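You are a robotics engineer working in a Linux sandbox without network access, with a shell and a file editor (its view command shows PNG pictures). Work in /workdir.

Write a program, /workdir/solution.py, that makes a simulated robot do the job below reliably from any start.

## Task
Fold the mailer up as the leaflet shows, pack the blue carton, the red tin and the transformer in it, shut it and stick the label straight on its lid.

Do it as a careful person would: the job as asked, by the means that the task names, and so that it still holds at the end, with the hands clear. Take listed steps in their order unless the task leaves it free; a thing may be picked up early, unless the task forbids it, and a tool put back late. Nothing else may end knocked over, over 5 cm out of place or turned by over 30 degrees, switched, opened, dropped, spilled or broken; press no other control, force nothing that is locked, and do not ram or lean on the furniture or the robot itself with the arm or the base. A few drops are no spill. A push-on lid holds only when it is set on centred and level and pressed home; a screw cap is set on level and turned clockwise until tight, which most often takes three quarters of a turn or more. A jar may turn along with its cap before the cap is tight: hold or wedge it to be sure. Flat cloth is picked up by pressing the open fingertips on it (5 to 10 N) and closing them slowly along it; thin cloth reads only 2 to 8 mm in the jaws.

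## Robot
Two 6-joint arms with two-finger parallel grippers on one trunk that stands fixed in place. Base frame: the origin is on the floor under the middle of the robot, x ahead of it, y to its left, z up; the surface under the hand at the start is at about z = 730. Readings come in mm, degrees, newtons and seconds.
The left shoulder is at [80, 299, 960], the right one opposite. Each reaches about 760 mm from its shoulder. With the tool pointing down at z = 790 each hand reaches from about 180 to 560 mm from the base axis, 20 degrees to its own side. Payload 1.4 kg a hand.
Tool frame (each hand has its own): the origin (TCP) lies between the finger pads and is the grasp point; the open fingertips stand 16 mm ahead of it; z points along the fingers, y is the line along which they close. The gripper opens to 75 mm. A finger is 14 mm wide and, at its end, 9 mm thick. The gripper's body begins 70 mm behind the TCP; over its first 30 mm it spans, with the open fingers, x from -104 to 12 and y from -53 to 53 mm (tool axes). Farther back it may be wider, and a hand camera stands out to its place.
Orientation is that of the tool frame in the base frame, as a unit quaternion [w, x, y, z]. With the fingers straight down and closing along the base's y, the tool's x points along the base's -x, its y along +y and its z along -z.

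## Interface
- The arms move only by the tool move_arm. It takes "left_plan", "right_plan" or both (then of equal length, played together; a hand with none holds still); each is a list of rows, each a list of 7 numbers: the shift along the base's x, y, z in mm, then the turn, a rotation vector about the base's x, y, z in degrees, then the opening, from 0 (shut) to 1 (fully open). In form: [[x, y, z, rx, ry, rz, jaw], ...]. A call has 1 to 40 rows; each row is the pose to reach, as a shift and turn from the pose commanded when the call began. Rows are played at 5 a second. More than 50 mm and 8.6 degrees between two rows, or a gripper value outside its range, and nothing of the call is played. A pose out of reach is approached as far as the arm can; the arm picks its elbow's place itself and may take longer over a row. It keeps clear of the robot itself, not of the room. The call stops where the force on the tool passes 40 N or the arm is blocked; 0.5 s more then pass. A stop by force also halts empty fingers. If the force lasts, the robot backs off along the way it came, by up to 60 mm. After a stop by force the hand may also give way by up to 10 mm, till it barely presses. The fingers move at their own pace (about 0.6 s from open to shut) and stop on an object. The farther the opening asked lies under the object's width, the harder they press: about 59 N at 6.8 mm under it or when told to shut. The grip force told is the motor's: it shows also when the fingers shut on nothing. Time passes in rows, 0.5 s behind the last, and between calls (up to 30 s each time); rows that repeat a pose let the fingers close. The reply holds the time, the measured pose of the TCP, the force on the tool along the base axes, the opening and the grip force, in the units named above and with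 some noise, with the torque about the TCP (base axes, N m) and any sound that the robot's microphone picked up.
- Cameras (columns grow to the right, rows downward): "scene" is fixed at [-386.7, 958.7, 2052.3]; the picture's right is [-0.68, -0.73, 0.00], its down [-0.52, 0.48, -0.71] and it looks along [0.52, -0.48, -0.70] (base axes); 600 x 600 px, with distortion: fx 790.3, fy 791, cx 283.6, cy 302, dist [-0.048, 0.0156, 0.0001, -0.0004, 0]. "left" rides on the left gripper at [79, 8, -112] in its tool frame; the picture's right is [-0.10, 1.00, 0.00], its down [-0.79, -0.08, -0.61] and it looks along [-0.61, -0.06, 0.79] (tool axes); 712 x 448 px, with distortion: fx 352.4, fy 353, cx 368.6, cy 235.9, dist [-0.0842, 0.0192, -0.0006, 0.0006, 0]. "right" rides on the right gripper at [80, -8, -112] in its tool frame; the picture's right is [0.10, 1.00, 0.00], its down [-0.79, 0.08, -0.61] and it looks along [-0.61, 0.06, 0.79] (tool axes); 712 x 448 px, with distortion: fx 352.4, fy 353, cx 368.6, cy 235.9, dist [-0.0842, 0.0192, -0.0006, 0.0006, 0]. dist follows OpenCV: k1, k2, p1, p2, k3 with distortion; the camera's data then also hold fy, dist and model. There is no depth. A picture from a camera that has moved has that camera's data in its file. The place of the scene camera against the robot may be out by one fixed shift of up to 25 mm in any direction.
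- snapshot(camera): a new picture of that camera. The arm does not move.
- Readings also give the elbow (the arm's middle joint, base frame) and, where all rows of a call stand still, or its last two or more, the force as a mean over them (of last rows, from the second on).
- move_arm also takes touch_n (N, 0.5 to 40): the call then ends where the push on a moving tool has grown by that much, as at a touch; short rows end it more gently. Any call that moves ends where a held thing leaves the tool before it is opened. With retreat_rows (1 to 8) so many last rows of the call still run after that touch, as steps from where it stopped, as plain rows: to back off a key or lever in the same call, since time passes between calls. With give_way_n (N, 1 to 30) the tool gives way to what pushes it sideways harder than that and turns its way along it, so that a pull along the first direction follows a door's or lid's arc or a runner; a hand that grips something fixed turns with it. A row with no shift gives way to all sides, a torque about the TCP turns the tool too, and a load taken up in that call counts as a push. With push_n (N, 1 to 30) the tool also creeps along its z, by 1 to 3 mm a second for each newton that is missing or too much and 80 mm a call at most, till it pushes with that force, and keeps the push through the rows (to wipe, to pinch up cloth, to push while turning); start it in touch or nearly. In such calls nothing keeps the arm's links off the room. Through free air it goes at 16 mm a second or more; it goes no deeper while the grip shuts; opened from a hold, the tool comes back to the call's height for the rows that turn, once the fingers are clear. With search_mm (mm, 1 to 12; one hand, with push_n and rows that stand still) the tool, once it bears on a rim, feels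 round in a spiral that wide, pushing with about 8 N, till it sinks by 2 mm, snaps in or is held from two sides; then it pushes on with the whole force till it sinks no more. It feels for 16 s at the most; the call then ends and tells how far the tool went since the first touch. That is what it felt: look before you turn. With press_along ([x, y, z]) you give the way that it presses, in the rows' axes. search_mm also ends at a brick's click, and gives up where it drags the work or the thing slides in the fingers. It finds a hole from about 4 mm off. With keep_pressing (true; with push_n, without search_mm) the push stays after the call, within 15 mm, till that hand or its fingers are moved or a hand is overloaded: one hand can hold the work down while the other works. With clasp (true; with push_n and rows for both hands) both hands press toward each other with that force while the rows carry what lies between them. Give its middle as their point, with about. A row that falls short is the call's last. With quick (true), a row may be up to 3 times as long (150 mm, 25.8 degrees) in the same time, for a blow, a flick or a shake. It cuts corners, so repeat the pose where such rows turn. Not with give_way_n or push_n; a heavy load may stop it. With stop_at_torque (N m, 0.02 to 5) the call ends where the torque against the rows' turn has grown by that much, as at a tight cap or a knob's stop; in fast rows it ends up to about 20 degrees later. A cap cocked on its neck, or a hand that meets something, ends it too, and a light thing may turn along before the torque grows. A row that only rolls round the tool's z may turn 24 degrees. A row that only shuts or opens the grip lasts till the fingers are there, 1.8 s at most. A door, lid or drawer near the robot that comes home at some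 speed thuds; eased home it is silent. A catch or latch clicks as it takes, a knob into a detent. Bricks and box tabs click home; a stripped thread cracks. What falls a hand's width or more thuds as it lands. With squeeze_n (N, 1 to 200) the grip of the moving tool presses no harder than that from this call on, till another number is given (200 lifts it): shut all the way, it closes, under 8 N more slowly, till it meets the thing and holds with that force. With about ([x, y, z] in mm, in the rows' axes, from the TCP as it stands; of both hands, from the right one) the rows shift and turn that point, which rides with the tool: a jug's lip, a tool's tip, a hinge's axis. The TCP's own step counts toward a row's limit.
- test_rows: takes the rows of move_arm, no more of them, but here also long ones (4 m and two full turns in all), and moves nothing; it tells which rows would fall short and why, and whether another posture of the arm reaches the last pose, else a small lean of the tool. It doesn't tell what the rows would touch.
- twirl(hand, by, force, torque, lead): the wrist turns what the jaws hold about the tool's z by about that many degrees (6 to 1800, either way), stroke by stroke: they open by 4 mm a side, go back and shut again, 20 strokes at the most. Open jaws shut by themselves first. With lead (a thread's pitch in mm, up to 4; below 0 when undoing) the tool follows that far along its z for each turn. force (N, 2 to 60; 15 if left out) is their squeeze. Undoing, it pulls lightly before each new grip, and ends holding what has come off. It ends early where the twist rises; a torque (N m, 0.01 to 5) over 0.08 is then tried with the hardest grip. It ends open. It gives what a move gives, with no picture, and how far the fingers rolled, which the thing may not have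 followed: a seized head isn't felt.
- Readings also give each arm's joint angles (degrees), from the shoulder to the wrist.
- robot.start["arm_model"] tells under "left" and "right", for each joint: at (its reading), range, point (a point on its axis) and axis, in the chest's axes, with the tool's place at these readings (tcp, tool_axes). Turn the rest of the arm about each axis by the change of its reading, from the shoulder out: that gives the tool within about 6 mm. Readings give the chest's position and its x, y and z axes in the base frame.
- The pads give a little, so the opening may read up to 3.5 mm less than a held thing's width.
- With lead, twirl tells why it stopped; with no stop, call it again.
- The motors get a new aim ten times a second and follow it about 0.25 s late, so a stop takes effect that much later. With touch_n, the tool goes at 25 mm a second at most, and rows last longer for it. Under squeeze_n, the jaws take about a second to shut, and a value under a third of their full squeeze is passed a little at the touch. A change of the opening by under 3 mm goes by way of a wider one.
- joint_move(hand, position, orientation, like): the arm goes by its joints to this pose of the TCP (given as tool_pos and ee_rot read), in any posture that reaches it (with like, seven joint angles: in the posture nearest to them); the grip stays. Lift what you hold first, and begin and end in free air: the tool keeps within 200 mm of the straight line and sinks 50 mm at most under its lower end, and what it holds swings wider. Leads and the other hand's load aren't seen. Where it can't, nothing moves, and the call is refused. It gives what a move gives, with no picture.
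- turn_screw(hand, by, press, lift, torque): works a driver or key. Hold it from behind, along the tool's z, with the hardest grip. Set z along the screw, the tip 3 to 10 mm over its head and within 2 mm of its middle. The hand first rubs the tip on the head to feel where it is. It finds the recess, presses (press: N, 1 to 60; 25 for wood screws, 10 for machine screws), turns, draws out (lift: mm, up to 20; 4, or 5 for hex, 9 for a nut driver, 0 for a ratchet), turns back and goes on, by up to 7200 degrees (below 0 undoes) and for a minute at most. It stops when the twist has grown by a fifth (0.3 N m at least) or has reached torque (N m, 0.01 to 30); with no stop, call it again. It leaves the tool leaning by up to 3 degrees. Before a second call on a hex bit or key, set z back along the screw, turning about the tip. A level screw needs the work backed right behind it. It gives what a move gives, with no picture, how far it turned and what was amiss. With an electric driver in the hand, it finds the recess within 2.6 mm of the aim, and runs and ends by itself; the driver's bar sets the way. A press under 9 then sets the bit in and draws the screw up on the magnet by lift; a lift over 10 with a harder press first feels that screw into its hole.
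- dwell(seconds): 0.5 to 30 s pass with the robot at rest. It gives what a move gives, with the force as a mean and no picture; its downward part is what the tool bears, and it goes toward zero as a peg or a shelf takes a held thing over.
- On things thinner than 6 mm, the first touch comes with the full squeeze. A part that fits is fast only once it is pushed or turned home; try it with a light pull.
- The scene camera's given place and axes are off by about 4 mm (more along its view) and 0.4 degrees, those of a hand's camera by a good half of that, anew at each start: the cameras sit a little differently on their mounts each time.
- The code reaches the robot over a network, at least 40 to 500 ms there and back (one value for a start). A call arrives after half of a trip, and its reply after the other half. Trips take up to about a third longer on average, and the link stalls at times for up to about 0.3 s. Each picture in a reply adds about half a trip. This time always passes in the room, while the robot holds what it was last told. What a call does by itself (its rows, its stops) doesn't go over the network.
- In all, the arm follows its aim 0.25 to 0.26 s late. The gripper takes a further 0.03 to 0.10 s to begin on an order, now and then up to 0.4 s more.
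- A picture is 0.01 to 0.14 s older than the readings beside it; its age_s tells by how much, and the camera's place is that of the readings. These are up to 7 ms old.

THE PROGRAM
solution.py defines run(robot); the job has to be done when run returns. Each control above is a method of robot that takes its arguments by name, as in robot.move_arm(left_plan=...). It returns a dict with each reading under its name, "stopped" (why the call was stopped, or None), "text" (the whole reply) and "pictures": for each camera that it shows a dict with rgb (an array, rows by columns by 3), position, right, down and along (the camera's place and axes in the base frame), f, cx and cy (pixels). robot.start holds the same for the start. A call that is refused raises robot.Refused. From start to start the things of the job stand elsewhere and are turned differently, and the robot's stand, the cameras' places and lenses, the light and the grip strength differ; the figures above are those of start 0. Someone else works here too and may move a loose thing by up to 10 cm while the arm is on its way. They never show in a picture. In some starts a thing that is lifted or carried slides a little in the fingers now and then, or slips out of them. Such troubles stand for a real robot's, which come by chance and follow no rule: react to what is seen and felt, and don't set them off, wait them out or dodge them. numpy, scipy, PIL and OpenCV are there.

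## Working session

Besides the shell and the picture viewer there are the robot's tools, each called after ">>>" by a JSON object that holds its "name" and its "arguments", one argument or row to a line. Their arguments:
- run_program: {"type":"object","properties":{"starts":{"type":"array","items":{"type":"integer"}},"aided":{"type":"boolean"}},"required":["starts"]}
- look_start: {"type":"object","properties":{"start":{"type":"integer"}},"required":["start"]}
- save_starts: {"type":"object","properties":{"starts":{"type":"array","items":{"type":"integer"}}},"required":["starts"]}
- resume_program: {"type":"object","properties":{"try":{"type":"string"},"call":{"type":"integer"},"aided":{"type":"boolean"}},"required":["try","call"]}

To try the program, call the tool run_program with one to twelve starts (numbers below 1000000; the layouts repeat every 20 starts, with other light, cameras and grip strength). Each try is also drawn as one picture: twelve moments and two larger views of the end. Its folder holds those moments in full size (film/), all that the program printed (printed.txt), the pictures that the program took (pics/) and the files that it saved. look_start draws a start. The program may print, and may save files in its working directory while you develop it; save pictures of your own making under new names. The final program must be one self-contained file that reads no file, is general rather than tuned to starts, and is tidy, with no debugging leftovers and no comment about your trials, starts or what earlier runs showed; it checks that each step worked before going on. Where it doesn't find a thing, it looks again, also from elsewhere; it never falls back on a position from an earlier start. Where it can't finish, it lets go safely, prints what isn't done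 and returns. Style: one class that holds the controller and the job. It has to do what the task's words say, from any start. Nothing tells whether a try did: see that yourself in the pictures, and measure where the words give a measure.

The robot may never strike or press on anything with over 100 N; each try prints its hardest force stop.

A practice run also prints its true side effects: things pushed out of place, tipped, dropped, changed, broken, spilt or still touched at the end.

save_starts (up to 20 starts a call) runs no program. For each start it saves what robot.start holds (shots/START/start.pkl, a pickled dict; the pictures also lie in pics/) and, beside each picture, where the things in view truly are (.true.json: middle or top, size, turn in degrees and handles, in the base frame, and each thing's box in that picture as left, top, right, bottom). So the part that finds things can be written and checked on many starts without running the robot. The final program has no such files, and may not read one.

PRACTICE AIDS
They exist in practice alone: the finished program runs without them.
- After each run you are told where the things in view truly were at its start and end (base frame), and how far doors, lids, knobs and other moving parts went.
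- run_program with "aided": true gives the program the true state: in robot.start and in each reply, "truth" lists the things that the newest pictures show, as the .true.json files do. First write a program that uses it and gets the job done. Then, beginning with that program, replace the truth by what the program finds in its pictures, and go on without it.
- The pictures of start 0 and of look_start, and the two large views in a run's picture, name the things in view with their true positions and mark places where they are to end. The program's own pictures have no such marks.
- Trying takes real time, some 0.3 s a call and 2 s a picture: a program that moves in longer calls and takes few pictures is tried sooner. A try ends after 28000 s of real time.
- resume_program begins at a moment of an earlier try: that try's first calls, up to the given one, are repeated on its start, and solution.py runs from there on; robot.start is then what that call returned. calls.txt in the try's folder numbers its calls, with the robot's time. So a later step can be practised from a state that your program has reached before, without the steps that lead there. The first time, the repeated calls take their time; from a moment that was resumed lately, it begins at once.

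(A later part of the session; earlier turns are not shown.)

```bash
cd /workdir; cat src/d_fold.py
```

```text
    # ---- holding and feeling

    def check(self, holds, otherwise):
        if not holds:
            raise self.Failed(otherwise)

    def has_card(self, hand):
        return 0.7 < self.width(hand) < 6

    def hold_down(self, hand, place, rot, over, force=22):
        """Presses a lying panel on the board with the shut fingers."""
        corner = min(((x, y, TIP) for x in (-6, 7) for y in (-7.5, 7.5)), key=lambda p: (rot @ p)[2])

        def tip(z, share=0.0):
            return self.at([*place, CARD + z], rot, 0, corner, (0, 0, -share * force))

        depth = 2
        self.reach(hand, [tip(z) for z in (over, 20, 12, 5, 2, -1)] + [tip(-depth, 0.7)], hold=1)
        for _ in range(4):
            missing = force - self.state[hand + "_wrist_force"][2]
            if missing < 4:
                break
            depth += missing / 5
            self.go(hand, [tip(-depth, 0.7)], step=2, hold=1)

    def hold_floor(self, hand):
        self.hold_down(hand, (-41, 47 * SIDE[hand]), self.tilt(-2, 21 * SIDE[hand], -86 * SIDE[hand]), 128)

    def leave_floor(self, hand):
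        here = self.here(hand)
        self.go(hand, [self.moved(here, [4 * (z > 0), SIDE[hand] * y, z]) for y, z in ((0, 0), (0, 20), (25, 90), (110, 130))])

    def feel_board(self, hand, at_height, on_tool):
        """The height at which a fingertip's corner meets the board."""
        self.go(hand, [at_height(6)])
        for z in np.arange(0, -8, -1.5):
            self.go(hand, [at_height(z)], step=2, hold=1)
            if self.state[hand + "_wrist_force"][2] > 4.5:
                break
        return self.fingertip(hand, on_tool)[2]

    def overshoot(self, hand):
        """How far the fingertips stand beyond their waypoint, in the mailer's axes."""
        (pos, rot), goal = self.pose(hand), self.goal[hand]
        return (pos - goal.pos + TIP * (rot - goal.rot)[:, 2]) @ self.turn(z=self.box[2])

    def follow(self, hand):
        """Takes the mailer to be where the hand that holds it has got to."""
        self.box[:2] = self.placed(self.overshoot(hand))[:2]
        self.goal[hand] = None

    # ---- front and back wall

    def front_grip(self, front, jaw=0.0, back=0.0, out=0.0, centred=False):
        """The right hand at the front wall's edge. Past the wrist's reach the jaws open and one finger presses on."""
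        over = max(0, front - 122)
        jaw = max(jaw, 3 + 0.45 * over if over else 0)
        point = self.on("front", {"back": back, "front": front}, (-103.5 - 0.7 * out, 25 - 0.7 * out, 0), lying="back")
        return self.at(point + [0.1 * over, 0, 0], self.tilt(back + front - over - 90, -52, 90), jaw,
                       (0, max(CARD, 0 if centred else jaw) / 2, TIP), np.array([6.75, 0, -13.5]) * min(1, over / 20))

    def ear_grip(self, back, jaw=0.0, tool=None, out=0.0, centred=False):
        """The left hand at the flat left ear of the back wall, which it turns the wall by."""
        tool = back if tool is None else tool
        over = max(0, tool - 122)
        jaw = max(jaw, 3 + 0.45 * over if over else 0)
        centred = centred or not jaw
        point = self.on("left back ear", {"back": back}, (101, 108 + out, centred * CARD / 2))
        return self.at(point - [0.1 * over, 0, 0], self.tilt(90 - tool + over, 32, 90), jaw,
                       (0, 0 if centred else -jaw / 2, TIP), np.array([-4, 0, -6]) * min(1, over / 8))

    def lift_floor(self):
        """With the back wall held down, rolls the floor up by the front edge; ends with that edge pinched.

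        A first small lift leaves the edge a little off the board, and tells where it gives under the finger."""
        low, high, corner = self.tilt(-4, -34, 90), self.tilt(-27.3, -36, 71.7), (7, WIDE / 2, TIP)

        def flat(x, z, force=0.0):
            return self.at([x, 20, z], low, WIDE, corner, (force, 0, 0))

        def lifted(angle, share=1.0, sink=0.0):
            point = self.on("front", {"back": angle, "front": angle / 4}, (sink - 117.5, 20, 0), lying="back")
            return self.at(point + [1 + give * np.interp(angle, [40, 75], [1, 0]), 0, board - 2],
                           self.blend(low, high, (angle - 25) / 35), WIDE, corner,
                           (share * np.interp(angle, [20, 45, 65], [7, 5, 2]), 0, 0))

        self.reach("right", [flat(-110, 70), flat(-121, 30)])
        board, give = self.feel_board("right", lambda z: flat(-121, z), corner), 0
        self.go("right", [flat(-121, board - 1)] + [flat(-116, board - 1, 7)] * 2 + [lifted(a) for a in (2, 5, 10, 16, 16)], step=10)
        give = self.overshoot("right")[0]
        if give > 11:
            self.go("right", [flat(-110, 70)])
            return False
        self.go("right", [lifted(8), flat(-119, 4), flat(-122, 2), flat(-122, board - 2.5)], hold=1)
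        self.go("right", [flat(-121, board - 1)] + [flat(give - 116, board - 1, 7)] * 2 + [lifted(a) for a in (2, 5, 10, 16)], step=10)
        self.go("right", [lifted(a, 1, max(0, a - 62)) for a in (22, 28, 34, 41, 48, 56, 64, 70, 76, 82)])
        self.wait(5)
        self.go("right", [lifted(a, 0.3, 20) for a in (70, 60, 50)])
        self.go("right", [self.front_grip(3, jaw, back=52) for jaw in (WIDE, 45, 19)])
        self.go("right", [self.front_grip(3, back=52)], hold=3)
        return self.has_card("right")

    def make_room(self):
        """Pushes a blank that lies close to the robot outward, by the near edges of its inner walls."""
        way = min(NEAREST - self.box[0], 28)
        corner = {hand: (7, 7.5 * SIDE[hand], TIP) for hand in HANDS}

        def tip(hand, x, z):
            return self.at([x, SIDE[hand] * 185, z], self.tilt(3, 8 * SIDE[hand], -90 * SIDE[hand]), 0, corner[hand])

        if way > 4:
            self.move({h: self.via(h, tip(h, 0, 0).rot) + [tip(h, -62, 90), tip(h, -62, 20)] for h in HANDS})
            board = {h: self.feel_board(h, lambda z: tip(h, -62, z), corner[h]) for h in HANDS}
            self.both(lambda h: [tip(h, -62, board[h]), tip(h, way - 53, board[h]), tip(h, way - 60, 4), tip(h, way - 62, 40)], step=8)
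            self.box[0] += way
            self.locate()

    def raise_front(self):
        self.make_room()
        self.hold_down("left", (95, 70), self.tilt(16, 37.2, -100.4), 78)
        self.check(any(self.lift_floor() for _ in range(3)), "the front edge could not be lifted")
        here = self.here("left")
        self.go("left", [here, self.moved(here, back=30), self.moved(here, [-45, 70, 50], back=35)])
        path = [self.front_grip(front, back=back) for back, front in ((45, 12), (35, 28), (25, 45), (15, 63), (6, 80), (0, 90))]
        self.box[0] = min(self.box[0], self.home[0] + 4)
        self.go("right", path + [self.front_grip(a) for a in (92, 100, 112, 122)], hold=1)
        self.follow("right")
        self.go("right", [self.front_grip(a) for a in (127, 132, 138, 144, 149)], hold=1)
        self.wait(8)
        self.go("right", [self.front_grip(a, 16.5) for a in (144, 138, 130, 123, 115, 107, 99)]
                + [self.front_grip(88, 16.5, centred=True)])
        self.go("right", [self.front_grip(88, jaw, centred=True) for jaw in (7.5, 0)], hold=2)
        self.folds.update(front=84, back=40)
        self.check(self.has_card("right"), "the front wall did not stay in the hand")

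    def raise_back(self):
        beside = self.ear_grip(40, WIDE, 80, out=60, centred=True)
        self.reach("left", [self.moved(beside, [0, 0, 60])]
                   + [self.ear_grip(45, 60, 72, out, centred=True) for out in (40, 0)], hold=1)
        self.go("left", [self.ear_grip(back, jaw, max(72, back)) for back, jaw in (
            (40, 45), (50, 34), (60, 22.5), (70, 15), (80, 9), (82, 0))], hold=3)
        self.check(self.has_card("left"), "the back wall's ear was missed")
        self.go("right", [self.front_grip(88, jaw, out=out, centred=True) for jaw, out in (
            (7.5, 0), (16.5, 0), (16.5, 50), (16.5, 110))] + [self.parked("right")])
        self.go("left", [self.ear_grip(a) for a in (90, 100, 111, 122)], hold=1)
        self.follow("left")
        self.go("left", [self.ear_grip(a) for a in (127, 132, 138, 143)], hold=1)
        self.wait(8)
        self.go("left", [self.ear_grip(a, 16.5) for a in (138, 130, 123, 114, 105, 96)]
                + [self.ear_grip(a, jaw, out=out, centred=True) for a, jaw, out in ((85, 22.5, 0), (80, 30, 0), (80, 30, 70))])
        self.folds.update(back=74)
        self.locate(("front", "back", "lid"))
        self.check(self.folds["front"] > 70 and self.folds["back"] > 55, "the front and back wall do not stand")

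    # ---- side walls

    def fold_ear(self, hand, wall):
        """Sweeps an ear in with the pad of one finger, well past square so that it stays in."""
        ear, side, end = f"{hand} {wall} ear", SIDE[hand], 1 if wall == "back" else -1
        opening, postures = EAR_SWEEP[ear]

        def sweep(angle, share=1.0, up=0.0, jaw=None):
            folds = {**self.folds, ear: angle}
            gap = np.interp(angle, [25, 85, 100, 115], [opening, 10, 10, 0])
            point = end * np.interp(angle, [0, 70, 100, 150], [71, 79, 80, 78]), side * 136, -4.5
            rot = self.tilt(*(np.interp(angle, (-8, 40, 90, 150), column) for column in zip(*postures)))
            return self.at(self.on(ear, folds, point) + [0, 0, up], rot, gap if jaw is None else jaw,
                           (0, -end * (gap / 2 + 3.75), 14),
                           share * np.interp(angle, [0, 20, 160], [0, 1.5, 2.5]) * self.normal(ear, folds))

        start = sweep(-8 if wall == "back" else -14, 0)
        self.reach(hand, [self.moved(start, [end * x, side * y, z]) for x, y, z in (
            (5, 42, 95), (10, 30, 35), (10, 8, 8), (0, 0, 0))])
        self.go(hand, [sweep(a) for a in (0, 10, 20, 32, 45, 60, 75, 90, 102, 114, 126, 138, 155)], hold=18)
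        up = -10 if hand == "left" else 0
        back = [sweep(a, share, up * k, 0) for a, share, k in (
            (140, 0.5, 0.2), (125, 0.3, 0.7), (110, 0.1, 1), (95, 0, 1), (78, 0, 1), (78, 0, 1), (78, 0, 1))]
        self.go(hand, back + [self.moved(back[-1], [-8, side * 25, 10]), self.moved(back[-1], [-10, side * 45, 60])])
        self.folds[ear] = 91

    def secure_ear(self, hand, wall):
        """Folds an ear in, again if need be, till the hand's camera sees that it no longer stands out."""
        ear = f"{hand} {wall} ear"
        for _ in range(3):
            self.fold_ear(hand, wall)
            self.reach(hand, [self.lookout(hand)], hold=1)
            if self.support([self.look(hand)], {ear: 90}, {ear: 5}) > 0:
                return
        raise self.Failed(f"the {ear} did not stay in")

    def slide_out(self):
        """Squares the mailer up by its front wall, far enough from the robot for the wrists to have room."""
        def grip(front, jaw=0.0, out=0.0):
            return self.front_grip(front, jaw, out=out, centred=True)

        self.reach("right", [grip(88, 34, 110), grip(86, 34, 50), grip(86, 34), grip(88, 22.5), grip(88, 11), grip(88)], hold=3)
        self.check(self.has_card("right"), "the front wall was missed")
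        self.box = np.array([max(352, self.home[0]), self.home[1], 0])
        self.go("right", [self.moved(grip(90), [0, 0, 3])], step=8, hold=2)
        self.go("right", [grip(90, 7.5), grip(90, 16.5), grip(90, 16.5, 50), grip(90, 16.5, 110)])

    def side_folds(self, hand, outer, top, inner):
        return {hand + " outer": outer, hand + " top": top, hand + " inner": inner}

    def crease_side(self, hand):
        """Lifts the side's far edge by friction, so that it stays up far enough for a finger to get under it."""
        side = SIDE[hand]
        rot, corner = self.tilt(-16, 2 * side, 0), (7, -7.5 * side, TIP)

        def tip(y, z, force=0.0):
            return self.at([-6, side * y, z], rot, 0, corner, (0, -side * force, 0))

        def edge(outer, top, inner, force=5.0, sink=1.5):
            point = self.on(hand + " inner", self.side_folds(hand, outer, top, inner), (0, side * 215.6, CARD / 2))
            return tip(side * point[1] - give, board + point[2] - CARD / 2 - sink, force)

        def catch():
            return [tip(221.5, board - 1)] + [tip(215 - give, board - 1, 5)] * 2 + [edge(1, 1, 1), edge(3, 3, 2), edge(5, 5, 4)]

        self.reach(hand, [tip(222, 110), tip(222, 60)])
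        board, give = self.feel_board(hand, lambda z: tip(222, z), corner), 0
        self.go(hand, catch() + [edge(8, 7, 6)], step=10, hold=1)
        give = -side * self.overshoot(hand)[1] - 1.5
        if give > 9:
            return False
        self.go(hand, [tip(214, 15, 3), tip(220, 4), tip(223, 2), tip(223, board - 2.5)], hold=1)
        self.go(hand, catch() + [edge(7, 10, 7), edge(8, 20, 10, 4, 2.5), edge(8, 33, 12, 4, 3), edge(8, 48, 14, 3, 3)], step=10, hold=6)
        self.go(hand, [edge(5, 38, 8, 1, 3), edge(0, 27, 2, 0, 3), tip(222, 26)], step=10)
        return True

    def rolling(self, hand, outer, curl, out=0.0):
        """The fingers on the inner wall as the side rises and curls in; they open to straddle the outer wall."""
        side, angle = SIDE[hand], outer + curl
        folds = self.side_folds(hand, outer, 0.75 * curl, 0.25 * curl)
        point = self.on(hand + " inner", folds, (-10, side * (158.5 + np.interp(angle, [36, 100, 240], [48, 38, 42])), -4.5))
        lean = np.interp(angle, [60, 130], [26, 30])
        gap = (96.3 - side * point[1] + np.interp(angle, [150, 200], [12, 0])) / self.cos(lean) - 3.75
        gap = np.interp(angle, [125, 160], [0, 1]) * np.clip(gap, 0, WIDE)
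        push = self.normal(hand + " inner", folds) * np.interp(angle, [30, 60, 130, 240], [0, 2, 2.5, 3])
        push[1] *= np.interp(angle, [100, 130], [1, 0])
        rot = self.turn(x=-side * lean) @ self.tilt(-np.interp(angle, [70, 170], [14, 19]), 0, 0)
        return self.at(point + [0, side * out, 0], rot, gap, (0, -side * (gap / 2 + 3.75), 12), push)

    def closing(self, hand, curl, lean, depth, clear=1.0, force=2.5):
        """One finger outside the outer wall, the other on the inner wall as it swings down."""
        side, top = SIDE[hand], min(95, curl - 35)
        folds = self.side_folds(hand, 89, top, curl - top)
        point = self.on(hand + " inner", folds, (-12, side * (158.5 + depth), -4.2))
        if curl > 155:
            point[2] = max(point[2], 62.4 + depth * self.cos(curl) + 4.2 * self.sin(curl))
        span = 94.3 + clear - side * point[1]
        gap = span / self.cos(lean) if lean > 0 else span * self.cos(lean) - (59.8 - point[2]) * self.sin(lean)
        gap = np.clip(gap - 3.75, 0, WIDE)
        return self.at(point, self.turn(x=-side * lean) @ self.tilt(-21, 0, 0), gap, (0, -side * (gap / 2 + 3.75), 12),
                       self.normal(hand + " inner", folds) * [force, 0, force])

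    def raise_side(self, hand):
        """Gets a finger under the side's far edge and carries the side up till its outer wall stands."""
        def low(outer, by, out=0.0):
            return self.moved(self.rolling(hand, outer, 40, out), [0, 0, -by])

        for _ in range(3):
            if self.crease_side(hand):
                self.go(hand, [low(-6, -10, 22), low(-6, 8, 22), low(-6, 8, 11)])
                self.go(hand, [low(0, 8, 3), low(8, 6), low(18, 4), low(32, 2)] + [self.rolling(hand, *angles) for angles in (
                    (46, 40), (60, 40), (75, 40), (84, 44), (85, 55))], step=12)
                views = [self.look(h) for h in HANDS]
                if self.support(views, self.side_folds(hand, 83, 40, 15), self.side_folds(hand, 10, 20, 5)) > 0:
                    return
            self.go(hand, [self.moved(self.here(hand), [0, 20 * SIDE[hand], 50])])
        raise self.Failed(f"the {hand} side did not come up")

    def square_walls(self):
        """The left hand pushes the front wall upright and holds the back wall so, which lowers the ears' tips."""
        rot, here = self.tilt(-2, 25, -86), self.here("left")

        def behind(front, up=0.0):
            return self.at(self.on("front", {"front": front}, (-105, 55, -4.5)) + [0, 0, up], rot, 0, (0, 3.75, 14))

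        self.go("left", [here, self.moved(here, [8, 0, 20]), self.moved(here, [8, 20, 75]), behind(55, 45), behind(60)])
        self.go("left", [behind(a) for a in (70, 80, 87, 92)], hold=1)
        self.go("left", [behind(80), behind(70), behind(66, 60), self.at([-50, 170, 150], rot)])
        self.reach("left", [self.moved(self.ear_grip(70, 60, 80, 60, centred=True), [0, 0, 60])]
                   + [self.ear_grip(72, 52, 80, out, centred=True) for out in (40, 0)], hold=1)
        self.go("left", [self.ear_grip(66, 34, 80), self.ear_grip(76, 19, 82), self.ear_grip(86, 9),
                         self.ear_grip(88), self.ear_grip(89)], hold=3)
        self.check(self.has_card("left"), "the back wall's ear was missed")

    def latch_side(self, hand):
        """Swings the inner wall down, squeezes it to the outer wall and draws it down till its tabs click."""
        self.go(hand, [self.closing(hand, *pose) for pose in (
            (102, 27, 42), (112, 22, 43), (124, 12, 45), (135, 3, 47), (146, -5, 49), (156, -10, 50))], step=12)
        home = self.closing(hand, 181, -9, 48, clear=0, force=0)
        shut = home._replace(jaw=0)
        self.clicked = False
        self.go(hand, [self.closing(hand, 164, -10, 50), self.closing(hand, 171, -10, 49), self.closing(hand, 177, -10, 48, -1),
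                       home._replace(jaw=home.jaw - 2.25), shut], hold=4, squeeze_n=45)
        self.go(hand, [shut], hold=4, squeeze_n=8)
        for depth, force in ((2, 5), (4, 9), (6, 12)):
            self.go(hand, [self.moved(shut, [0, 0, -depth])._replace(push=force * shut.rot[:, 2])], hold=2)
            if self.clicked:
                break
        self.go(hand, [self.here(hand, 0), self.here(hand, 26)], hold=2, squeeze_n=200)
        free = self.here(hand, 52)._replace(rot=self.turn(z=self.box[2]) @ self.tilt(-21, 0, 0))
        self.go(hand, [self.moved(free, [-5, 0, z]) for z in (8, 70, 110)])
        self.folds.update(self.side_folds(hand, 89, 82, 98), front=86, back=88)

    def seat_side(self, hand):
        """Checks that a rolled wall stands, and presses its top down level."""
        def above(z, force=0.0):
            return self.at([-18, SIDE[hand] * 88.5, z], self.tilt(-21, 0, 0), 0, (7, 0, TIP), (0, 0, -force))

        views = self.locate(("front", "back", "lid"))
        self.check(self.support(views, {}, self.side_folds(hand, 55, 60, 45)) > 0, f"the {hand} wall did not latch")
        self.reach(hand, [above(130), above(80)])
        lag = self.settle(hand, above(68), tries=2) * [1, 1, 0]
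        self.go(hand, [self.moved(above(z, force), lag) for z, force in ((65, 0), (62, 0), (60, 8), (58, 14), (56, 20))], hold=4)
        self.go(hand, [above(66), above(110)])
        self.check(self.clicked, f"the tabs of the {hand} wall did not click")
        self.folds.update(self.side_folds(hand, 89.5, 87, 93))

    def fold_right_ears(self):
        self.hold_floor("left")
        self.secure_ear("right", "back")
        self.leave_floor("left")
        self.slide_out()
        self.locate(("front", "back", "lid"))

    def fold_right_side(self):
        self.hold_floor("left")
        self.secure_ear("right", "front")
        self.raise_side("right")
        self.square_walls()
        self.go("right", [self.rolling("right", 85, curl) for curl in (72, 90)], step=12)
        self.latch_side("right")
        self.go("left", [self.ear_grip(a, jaw, out=out, centred=True) for a, jaw, out in (
            (88, 11, 0), (87, 22.5, 0), (87, 30, 0), (87, 30, 70))])
        self.seat_side("right")

    def fold_left_side(self):
        self.hold_floor("right")
        for wall in ("back", "front"):
            self.secure_ear("left", wall)
        self.raise_side("left")
        self.go("left", [self.rolling("left", 85, curl) for curl in (72, 90)], step=12)
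        self.leave_floor("right")
        self.latch_side("left")
        self.seat_side("left")

    # ---- the lid

    def fold_wings(self):
        """Pinches both wings up, then squeezes them against the lid so that they stay square to it."""
        def posture(hand):
            return self.tilt(0, 47, -90) if hand == "left" else self.tilt(0, -50, 90)

        def wing(hand, angle, x, y, z):
            return self.on(hand + " wing", {**self.folds, hand + " wing": angle}, (x, SIDE[hand] * y, z))

        def pinch(hand, angle, jaw=0.0, back=0.0):
            rot = self.turn(z=SIDE[hand] * angle) @ posture(hand)
            return self.moved(self.at(wing(hand, angle, 187.5, 118, CARD / 2), rot, jaw), back=back)

        def claw(hand, angle, force=0.0, gap=42.0, out=0.0):
            return self.at(wing(hand, angle, 185.5, 115, 0) + [0, SIDE[hand] * out, 0], posture(hand), gap,
                           (-6, -SIDE[hand] * gap / 2, TIP), (0, -SIDE[hand] * force, 0))

        def release(hand, gap, out=0.0):
            point = self.on("lid", self.folds, (185.5, SIDE[hand] * 56, -gap / 12)) + [0, SIDE[hand] * out, 0.4 * out]
            return self.at(point, posture(hand), gap, (-6, SIDE[hand] * gap / 2, TIP))

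        self.both(lambda h: [pinch(h, 0, 45, back=70), pinch(h, 0, 45)], hold=1)
        self.both(lambda h: [pinch(h, 0, 22.5), pinch(h, 0)], hold=3)
        self.check(all(map(self.has_card, HANDS)), "a wing of the lid was missed")
        self.both(lambda h: [pinch(h, angle) for angle in (15, 30, 45, 60, 72, 84)], hold=8)
        self.both(lambda h: [pinch(h, 70), pinch(h, 55), pinch(h, 48, 11), pinch(h, 46, 22.5), pinch(h, 46, 22.5, 50)])
        self.both(lambda h: [claw(h, 35, out=45), claw(h, 35, out=8)], hold=1)
        self.both(lambda h: [claw(h, *pose) for pose in ((45, 1), (60, 2), (75, 3), (90, 4), (105, 4))], step=12, hold=1)
        self.both(lambda h: [claw(h, *pose) for pose in ((118, 4, 36), (130, 3, 29), (141, 2.5, 23), (152, 2, 17))], step=12, hold=1)
        self.wait(2)
        self.both(lambda h: [release(h, *pose) for pose in ((30,), (50,), (70,), (70,), (70,), (70, 40), (70, 100))], step=20)
        self.folds.update({hand + " wing": 88 for hand in HANDS})
        views = self.locate(("lid", "flap"))
        self.check(all(self.support(views, {}, {hand + " wing": 45}) > 0 for hand in HANDS), "the lid's wings did not stay in")

    def crease_flap(self):
        """Pinches the tuck flap over and presses it on with the rear finger, so that it stays bent."""
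        def grip(flap, tool, jaw=0.0, back=0.0):
            point = self.on("flap", {**self.folds, "flap": flap}, (270, -35, CARD / 2))
            return self.moved(self.at(point, self.tilt(-tool, -54, 90), jaw, (0, 0, 12)), back=back)

        def press(flap, tool, force, jaw=60.0):
            point = self.on("flap", {**self.folds, "flap": flap}, (269, -35, 0))
            return self.at(point, self.tilt(-tool, -54, 90), jaw, (0, -jaw / 2, TIP), (0.15 * force, 0, -force))

        rest = self.folds["flap"]
        self.reach("right", [grip(rest, rest, 45, back=70), grip(rest, rest, 45)], hold=1)
        self.go("right", [grip(rest, rest, 22.5), grip(rest, rest)], hold=3)
        self.check(self.has_card("right"), "the tuck flap was missed")
        self.go("right", [grip(a, a) for a in (15, 30, 45, 60, 74) if a > rest], hold=1)
        self.go("right", [press(76, 74, force, jaw) for jaw, force in ((7.5, 3), (22.5, 5), (37.5, 5), (60, 5))], hold=1)
        self.go("right", [press(87, 68, 5.5), press(99, 62, 6), press(112, 56, 6)], hold=1)
        for force in np.arange(6.7, 11, 0.7):
            if self.fingertip("right", (0, -30, TIP))[2] < 169:
                break
            self.go("right", [press(112, 56, force)], hold=1)
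        self.wait(4)
        self.go("right", [press(100, 56, 4), press(80, 56, 1), press(58, 56, 0), self.moved(press(45, 52, 0), back=70)])
        self.folds["flap"] = 68
        self.locate(("lid", "flap"))
        self.check(self.folds["flap"] > 52, "the tuck flap did not stay bent")

    def shut_lid(self):
        """Grips lid and flap across their crease, carries the flap in behind the front wall and presses the lid down."""
        def posture(pitch):
            return self.turn(z=-5 - self.box[2]) @ self.tilt(-pitch, -66, 90)

        def ridge(lid, flap, push=(0, 0, 0), gap=None, depth=29):
            folds = {"back": 91.3, "lid": lid - 1.3, "flap": flap}
            point, opposite = self.on("flap", folds, (232 + depth, -25, 0)), self.on("lid", folds, (232 - depth, -25, 0))
            gap = gap or np.linalg.norm(point - opposite)
            return self.at(point, posture(max(-30, lid - 90 + flap / 2)), gap, (7, gap / 2, TIP), push)

        def carried(lid):
            return ridge(lid, 118, (3 * self.sin(lid - 30), 0, -3 * self.cos(lid - 30)))

        def pressed(lid, pitch, gap, force):
            folds = {"back": 91.3, "lid": lid - 1.3}
            return self.at(self.on("lid", folds, (203, -25, 0)), posture(pitch), gap, (7, -gap / 2, TIP),
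                           force * self.normal("lid", folds))

        above = self.moved(ridge(-2, 50, gap=64, depth=32), [0, 0, 10])
        self.reach("right", [self.moved(above, [0, -80, 30]), above, ridge(-2, 56, gap=64, depth=32)], hold=1)
        self.go("right", [ridge(lid, flap, (1, 0, -force), 64, 32) for lid, flap, force in (
            (-3, 68, 1), (-3, 80, 3), (-2, 92, 4), (0, 104, 5))], step=10, hold=1)
        self.go("right", [ridge(1, 107, (0, 0, -5), 50, 31), ridge(2, 112, (-0.5, 0, -4), 40, 30), carried(3)], hold=2)
        self.go("right", [carried(lid) for lid in (12, 21, 30, 38, 46, 54, 60)], step=10, hold=1)
        self.go("right", [carried(66), carried(73)], step=10, hold=1)
        self.go("right", [pressed(74, 34, 34, 3), pressed(74, 24, 42, 3), pressed(75, 14, 52, 3), pressed(76, 4, 60, 3)], hold=1)
        self.go("right", [pressed(81, 0, 62, 5), pressed(86, 0, 62, 7), pressed(92, 0, 62, 9)], step=8, hold=1)
        self.wait(4)
        self.go("right", [pressed(88, 0, 62, 0), pressed(70, 0, 62, 0), self.moved(pressed(70, 0, 62, 0), [0, 0, 50])])
        self.folds.update(front=84.5, back=91.3, lid=90, flap=89)
        self.locate(("front", "lid"))
        self.check(self.folds["lid"] > 85, "the lid did not stay shut")
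```

```bash
cd /workdir; cat src/e_pack.py; cat dev/wrap.py dev/truthy.py dev/x_fold.py dev/dry.py
```

```text
    # ---- the goods

    def find_good(self, name):
        raise self.Failed("no vision yet")

    def pack(self, name):
        spot, pitch, offset, slide = GOODS[name]
        centre, yaw = self.find_good(name)
        yaw = (yaw + 25) % 90 - 25 if name != "red tin" else 10
        rot = self.tilt(-pitch, 0, 0)

        def pick(z, jaw):
            turn = self.turn(z=yaw)
            return Waypoint(centre + turn @ [-offset, 0, z] - turn @ rot @ [0, 0, 13], turn @ rot, jaw)

        def put(x, y, z, jaw=0.0):
            return self.at([x - offset, y, z], rot, jaw, (0, 0, 13))

        self.reach("left", [put(-20, 230, 130, WIDE), pick(90, WIDE), pick(30, WIDE), pick(0, WIDE)], hold=1)
        self.go("left", [pick(0, 0)], hold=4, squeeze_n=25)
        width, (x, y) = self.width("left"), spot
        self.check(width > 25, f"the {name} was missed")
        self.go("left", [pick(40, 0), pick(100, 0), put(-20, 230, 125), put(min(x, -5) - 10, y, 115), put(x - slide - 4 * (x > 0), y, 85),
                         put(x - slide, y, 45), put(x - slide, y, 25), put(x - slide, y, 16), put(x, y, 14)], hold=1)
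        jaw = width + 5.5
        self.go("left", [put(x, y, 14, jaw), put(x, y, 14, jaw), put(x - 4, y, 30, jaw), put(x - 15, 0.8 * y, 90, jaw),
                         put(-20, 100, 125, jaw)], squeeze_n=200)

    def pack_goods(self):
        for name in GOODS:
            self.pack(name)
        self.locate(("lid", "flap"))

    # ---- the label

    def find_label(self):
        raise self.Failed("no vision yet")

    def take_label(self):
        edge, yaw = self.find_label()
        turn = self.turn(z=yaw)
        rot = turn @ self.tilt(-60, 0, 90)

        def grip(ahead, up, jaw=0.0):
            return Waypoint(edge + turn @ [ahead, 0, up] - TIP * rot[:, 2], rot, jaw)

        self.reach("right", [grip(-40, 90, 30), grip(-30, 20, 30)])
        lag = self.settle("right", grip(11, 0, 30))
        self.go("right", [self.moved(grip(11, 0, jaw), lag) for jaw in (15, 0)], hold=4)
        self.go("right", [grip(9, 10), grip(4, 25), grip(-5, 50), grip(-20, 80)], step=8)

    def lay_label(self):
        """Sets the label's far end on the lid and bends the rest down after it."""
        def grip(x, z, jaw=0.0):
            return self.at([x, LABEL_AT[1], z], self.tilt(-50, 0, 90), jaw)

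        along, path = (np.arange(50) + 0.5) / 50, []
        for slope, loose in ((46, 79), (36, 79), (26, 79), (16, 79), (8, 79), (0, 79), (0, 50), (0, 32)):
            bend = slope + (40 - slope) * along ** 2
            path.append((LABEL_AT[0] - 34 + loose * (1 - self.cos(bend).mean()), 61.5 + loose * self.sin(bend).mean()))
        self.go("right", [grip(-20, 150)])
        lag = self.settle("right", grip(path[0][0], path[0][1] + 6))
        x, z = path[-1]
        self.go("right", [self.moved(grip(*p), lag) for p in path], step=5, hold=1)
        self.go("right", [self.moved(grip(x, z + 2, 7.5), lag), self.moved(grip(x, z + 5, 15), lag)], hold=2)
        self.go("right", [grip(x - 8, z + 5, 15), grip(x - 20, z + 8, 15), grip(x - 22, z + 30, 15)], step=5)
        self.go("right", [grip(-40, 140, 15)])

    def rub_label(self):
        """Rubs the label down in strokes along it, from its middle line outward."""
        def tip(x, y, z, force=0.0):
            return self.at([LABEL_AT[0] + x, LABEL_AT[1] + y, z], self.tilt(-12, 0, 90), 0, (0, 3, TIP), (0, 0, -force))

        for y in (0, 14, -14, 28, -28):
            self.go("right", [tip(38, y, 72), tip(38, y, 63), tip(38, y, 59.5, 5)], hold=1)
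            self.go("right", [tip(-44, y, 59.5, 5), tip(-44, y, 72)], step=14)

    def stick_label(self):
        self.take_label()
        self.lay_label()
        self.rub_label()
        self.locate()

    # ---- the job

    def steps(self):
        return [("finding the mailer", self.calibrate), ("the front wall", self.raise_front), ("the back wall", self.raise_back),
                ("the right ears", self.fold_right_ears), ("the right wall", self.fold_right_side),
                ("the left wall", self.fold_left_side), ("packing the goods", self.pack_goods),
                ("the lid's wings", self.fold_wings), ("the tuck flap", self.crease_flap),
                ("shutting the lid", self.shut_lid), ("the label", self.stick_label)]

    def withdraw(self):
        """Lets go and takes both hands up and away."""
        for hand in HANDS:
            for path in ([self.here(hand, max(30, self.width(hand)))] * 3,
                         [self.moved(self.here(hand, max(30, self.width(hand))), [0, 0, 60], back=50)], [self.parked(hand)]):
                try:
                    self.go(hand, path, squeeze_n=200)
                except (self.Failed, self.robot.Refused):
                    pass

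    def work(self):
        steps = self.steps()
        for k, (name, step) in enumerate(steps):
            try:
                step()
            except (self.Failed, self.robot.Refused) as reason:
                print(f"Stopped: {reason}. Not done: {', '.join(name for name, _ in steps[k:])}.")
                self.withdraw()
                return
        self.both(lambda hand: [self.parked(hand)])
        print("The mailer is folded, packed, shut and labelled.")


def run(robot):
    Packer(robot).work()

# ======== development wrapper
import pickle, os, sys, time, traceback
np.set_printoptions(precision=1, suppress=True, linewidth=170)
SHORT = {'front wall':'F','back wall':'B','lid':'lid','tuck flap':'flap','left lid wing':'wL','right lid wing':'wR',
 'left front ear':'eFL','right front ear':'eFR','left back ear':'eBL','right back ear':'eBR',
 'left outer wall':'oL','left wall top':'tL','left inner wall':'iL','right outer wall':'oR','right wall top':'tR','right inner wall':'iR'}
SHORT = {'mailer '+k:v for k,v in SHORT.items()}
class Count:
    def __init__(s, r): s.r = r; s.n = 0; s.start = r.start; s.Refused = r.Refused; s.T={}; s.now={}; s.note(r.start)
    def note(s,r):
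        s.now={t['name']:t for t in r.get('truth',[])}; s.T.update(s.now)
    def __getattr__(s, k):
        f = getattr(s.r, k)
        def g(**kw):
            s.n += 1
            r = f(**kw); s.note(r)
            if k != 'snapshot':
                extra = [l for l in r['text'].split('\n') if l and not l.startswith(('clock', 'left_', 'right_', 'chest', 'left joints', 'right joints', 'stops so far')) and 'stops so far' not in l]
                if extra: log('   ! #%d' % s.n, ' | '.join(extra).replace('hand out of reach, approached as far as the arm can','SHORT').replace('; the commanded pose is now the measured one','')[:220])
            return r
        return g
LOG=[None]
def log(*a):
    if LOG[0] is None: LOG[0]=open('log.txt','w')
    print(*a,file=LOG[0],flush=True)
def caller():
    f=sys._getframe(2)
    while f.f_code.co_name in('go','both','reach','move','settle','<lambda>','wait','look','<listcomp>'): f=f.f_back
    return '%s:%d'%(f.f_code.co_name,f.f_lineno-f.f_code.co_firstlineno)
class Dev(Packer):
    def __init__(s,robot,path=None):
        super().__init__(Count(robot)); s.seen={}; s.offs=np.zeros(3); s.lastm=None; s.k=0
        if path:
            s.__dict__.update(pickle.load(open(path,'rb'))); s.robot.n=s.ncalls; s.robot.T={**s.T,**s.robot.T}
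            s.goal={h:g and Waypoint(*g) for h,g in s.goal.items()}
    def save(s):
        s.wait(.5); s.ncalls=s.robot.n; s.T=s.robot.T
        D={k:v for k,v in s.__dict__.items() if k not in('robot','state','marks')}; D['goal']={h:g and tuple(g) for h,g in s.goal.items()}
        pickle.dump(D,open('step%d.pkl'%s.k,'wb'))
    def true_box(s):
        m=s.robot.T.get('mailer'); return np.array([*m['centre'][:2],m['yaw']+90.])+s.offs if m else None
    def status(s,tag,hands=()):
        T=s.robot.now; t='#%d %s'%(s.robot.n,tag)
        if 'mailer' in T:
            m=(*np.array(T['mailer']['centre']).astype(int).tolist(),T['mailer']['yaw']+90,T['mailer']['tilt'])
            if m!=s.lastm: t+=' M(%d,%d,%d) y%g t%g'%m
            s.lastm=m
        for k,v in SHORT.items():
            if k in T and abs(T[k]['now']-s.seen.get(v,0))>=.9: s.seen[v]=T[k]['now']; t+=' %s=%.3g'%(v,T[k]['now'])
        for k in (*GOODS,'label'):
            if k in T:
                c=(*np.array(T[k]['centre']).astype(int).tolist(),T[k]['yaw'],T[k]['tilt'])
                if k in s.seen and np.abs(np.subtract(c,s.seen[k])).max()>1: t+=' %s(%d,%d,%d y%d t%d)'%(k[:4],*c)
                s.seen[k]=c
        for h in hands:
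            g=s.goal[h]; p,R=s.pose(h); e=(g.pos+16*g.rot[:,2]-p-16*R[:,2])@s.turn(z=s.box[2]) if g else np.zeros(3)
            t+=' %s e(%.0f,%.0f,%.0f) F(%.0f,%.0f,%.0f) w%.1f'%(h[0],*e,*s.state[h+'_wrist_force'],s.width(h))
        log(t)
    def move(s,paths,**o):
        c=caller()
        try: super().move(paths,**o)
        finally:
            if c[:5]!='study': s.status(c,paths)
    def wait(s,seconds):
        c=caller(); super().wait(seconds)
        if seconds>.5: s.status(c)
    def look(s,cam):
        c=caller(); v=super().look(cam)
        if c[:5]!='study' or getattr(s,'keep_all',0):
            D={k:x for k,x in v.items() if k not in('redness','warmth','card')}; D['rgb']=v['rgb'].astype(np.uint8)
            D.update(truth=s.robot.now,T=dict(s.robot.T),box=s.box,folds=dict(s.folds),offs=s.offs,caller=c,home=s.home)
            os.makedirs('views',exist_ok=True); pickle.dump(D,open('views/%03d_%s.pkl'%(s.robot.n,cam),'wb'))
            s.status('look '+cam)
        return v
    def fit_arms(s,views):
        r=super().fit_arms(views)
        if len(views)>12: log('  fit',len(views),r,s.error['left'][18:],s.error['right'][18:])
        return r
    def calibrate(s):
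        super().calibrate(); t=s.true_box()
        if t is not None: s.offs=s.box-t; log('  calibrated',s.box,'offs',s.offs)
    def fit_mailer(s,views,box,loose):
        b,f,n=super().fit_mailer(views,box,loose); t=s.true_box()
        log('  located',b,'err',None if t is None else b-t,'n',n,' '.join('%s %.0f'%(k,f[k]) for k in loose))
        return b,f,n
    def support(s,views,folds,rather_than):
        v=super().support(views,folds,rather_than); log('  support %.2f against'%v,rather_than); return v
    def work(s,last=99):
        steps=s.steps()
        while s.k<min(last,len(steps)):
            log('== step',s.k,steps[s.k][0],'call',s.robot.n,'clock %.0f'%s.state['clock'],'real %.0f'%(time.time()-T0))
            steps[s.k][1](); s.k+=1; s.save()
        if s.k==len(steps): s.both(lambda h:[s.parked(h)]); log('DONE clock',s.state['clock'])
T0=time.time()
def run(robot):
    try: main(robot)
    except Exception as e:
        log('FAILED',repr(e),' < '.join('%s:%d'%(f.name,f.lineno) for f in traceback.extract_tb(e.__traceback__)[::-1][:6]))
        if not isinstance(e,Packer.Failed): log(traceback.format_exc()[-600:])
        for c in('scene',*HANDS): robot.snapshot(camera=c)
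    log('real %.0f s'%(time.time()-T0))
class Truthy(Dev):
    def find_good(s,name):
        t=s.robot.T[name]; return np.array(t['centre'])+[*s.offs[:2],0],t['yaw']
    def find_label(s):
        t=s.robot.T['label']; y=t['yaw']+90; return np.array(t['centre'])+[*s.offs[:2],0]+s.turn(z=y)@[-45,0,0],y
def main(robot):
    d=Truthy(robot); d.work(6)
"""dry run: a perfect robot with real calibration errors, checks reach and clearances of all rows"""
import sys,pickle,json,glob,os; sys.path.insert(0,'/workdir/dev')
from packer import *
import packer
np.set_printoptions(precision=1,suppress=True,linewidth=170)
class Fake:
    Refused=KeyError
    def __init__(s,n): s.start=pickle.load(open(f'/workdir/shots/{n}/start.pkl','rb'))
CAL={int(f.split('start')[1].split('/')[0]):f for f in sorted(glob.glob('/workdir/runs/*/step1.pkl')) if np.any(pickle.load(open(f,'rb'))['offs'])}
class Dry(Packer):
    def __init__(s,n,cal=None):
        super().__init__(Fake(n)); s.T={}; s.offs=np.zeros(3)
        for f in glob.glob(f'/workdir/shots/{n}/pics/*.true.json'):
            for t in json.load(open(f))['things']: s.T[t['name']]=t
        if cal is not None: D=pickle.load(open(CAL[cal],'rb')); s.error=D['error']; s.offs=D['offs']
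        m=s.T['mailer']; s.box=np.array([*m['centre'][:2],m['yaw']+90.])+s.offs; s.home=s.box.copy(); s.state=dict(s.state); s.rows=[]; s.t=0
        s.q={h:Packer.joints(s,h) for h in HANDS}
    def joints(s,h): return s.q[h]
    def calibrate(s): s.both(lambda h:[s.parked(h)]); s.rows=[]
    def check(s,*a): pass
    def wait(s,t): s.t+=t
    def look(s,c): return None
    def support(s,*a): return 1
    def fit_mailer(s,v,b,l): return s.box,s.folds,999
    def follow(s,h): pass
    def hold_down(s,h,*a,**k): s.state[h+'_wrist_force']=[0,0,22]; super().hold_down(h,*a,**k)
    def feel_board(s,h,f,o): s.go(h,[f(0)]); return 0
    def width(s,h): return 45
    def braced(s,h,q,push): return q
    def true_joints(s,h,pos,rot,q):
        q,m=super().true_joints(h,pos,rot,q); s.miss=max(getattr(s,'miss',0),m); return q,m
    def move(s,*a,**k): s.miss=0; super().move(*a,**k)
    def find_good(s,name): t=s.T[name]; return np.array(t['centre'])+[*s.offs[:2],0],t['yaw']
    def find_label(s): t=s.T['label']; y=t['yaw']+90; return np.array(t['centre'])+[*s.offs[:2],0]+s.turn(z=y)@[-45,0,0],y
    def play(s,rows,**o):
        f=sys._getframe(2)
        while f.f_code.co_name in('go','both','reach','move','settle','<lambda>'): f=f.f_back
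        tag='%s:%d'%(f.f_code.co_name,f.f_lineno-f.f_code.co_firstlineno)
        rows=s.spaced(rows); s.t+=.2*len(rows)+.7
        for r in rows:
            for h,w in r.items(): s.command[h]=w[:2]; s.jaw[h]=w.jaw; s.q[h]=s.solve(h,w.pos,w.rot,s.q[h])[0]
            s.rows.append((tag,list(r),{h:(*s.command[h],s.jaw[h]) for h in HANDS},s.box.copy(),dict(s.folds),s.miss,{h:s.q[h] for h in HANDS},{h:s.true_pose(h,s.q[h]) for h in HANDS}))
import plan
def spheres(d,h,which):
    M=d.home[:2]; o=np.array([*M,741.]); k=2 if which=='nom' else 7
    pos=np.array([r[k][h][0] for r in d.rows])-o; R=np.array([r[k][h][1] for r in d.rows]); jw=np.array([r[2][h][2] for r in d.rows])
    A,L,_,_=plan.arm(h,M,pos,R,0); B=plan.arm(h,M,pos,R,1)[0]
    return A+(B-A)*jw[:,None,None]/75,L
LIM=dict(joint=2.5,shelf=10,feeder=3,bench=3,leaflet=5,arm=8,miss=-3,board=3)
def audit(d,lim=LIM,self_by='nom'):
    M=d.home[:2]; S={}; out={}; rows=d.rows
    for h in HANDS:
        s_,L=spheres(d,h,'true'); n_=S[h]=spheres(d,h,'nom')[0] if self_by=='nom' else s_-[*d.offs[:2],0,0]; tip=np.char.startswith(L,'tip')|np.char.startswith(L,'fin')
        q=np.array([r[6][h] for r in rows]); lm=d.model[h]['range']
        m=lambda D:(D.min(1),L[D.argmin(1)]); nn=['']*len(rows)
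        J=np.degrees(np.minimum(q-lm[:,0],lm[:,1]-q))
        out[h]=dict(joint=(J.min(1),J.argmin(1)),shelf=m(plan.boxd(n_,[-500,-900,49],[165-M[0],900,134])+5),
          feeder=m(plan.boxd(s_,[146,-335,0],[266,-215,75])+99*tip),bench=m(np.minimum(plan.boxd(s_,[-500,378,-50],[325,900,138]),plan.boxd(s_,[-400,490,0],[300,900,450]))),
          leaflet=m(np.where(s_[...,1]<130,(300-s_[...,0])*plan.c(35)+(s_[...,2]+11)*plan.s(35)-s_[...,3],99)),board=m(s_[...,2]-s_[...,3]+99*tip),miss=(-np.array([r[5] for r in rows]),nn))
    v=[];l=[]
    for a,b in zip(S['left'],S['right']):
        D=np.linalg.norm(a[:,None,:3]-b[None,:,:3],axis=2)-a[:,None,3]-b[None,:,3]-10; i,j=np.unravel_index(D.argmin(),D.shape); v.append(D[i,j]); l.append(L[i]+'/'+L[j])
    out['left']['arm']=out['right']['arm']=(v,l); bad={}
    for i,r in enumerate(rows):
        for h in r[1]:
            for k,(v,l) in out[h].items():
                if v[i]<lim[k]: bad[r[0],h[0],k]=min(bad.get((r[0],h[0],k),(99,'')),(v[i],str(l[i])))
    return bad
def one(a):
    n,cal=a; d=Dry(n,cal); k0,k1=map(int,os.environ.get("K","0:99").split(':'))
    for k,(name,st) in enumerate(d.steps()[:k1]):
        if k==k0: d.rows=[]
        try: st()
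        except Packer.Failed as e: print(n,name,e)
    lim={**LIM,**eval('dict(%s)'%os.environ.get('LIM',''))}
    return '%d'%n+('' if cal==n else 'c%s'%cal),d.t,audit(d,lim,os.environ.get('BY','nom'))
if __name__=='__main__':
    from multiprocessing import Pool
    jobs=[tuple(map(int,a.split('c'))) if 'c' in a else (int(a),int(a) if int(a) in CAL else None) for a in sys.argv[1:]]
    res=Pool(2).map(one,jobs); allb={}
    for n,t,bad in res:
        for k,v in bad.items(): allb.setdefault(k,{}).setdefault(v[1],[]).append('%s:%.0f'%(n,v[0]))
    print('sim time %.0f'%res[0][1])
    for k,v in sorted(allb.items()): print(*k,' | '.join(l+' '+' '.join(x) for l,x in v.items()))
```

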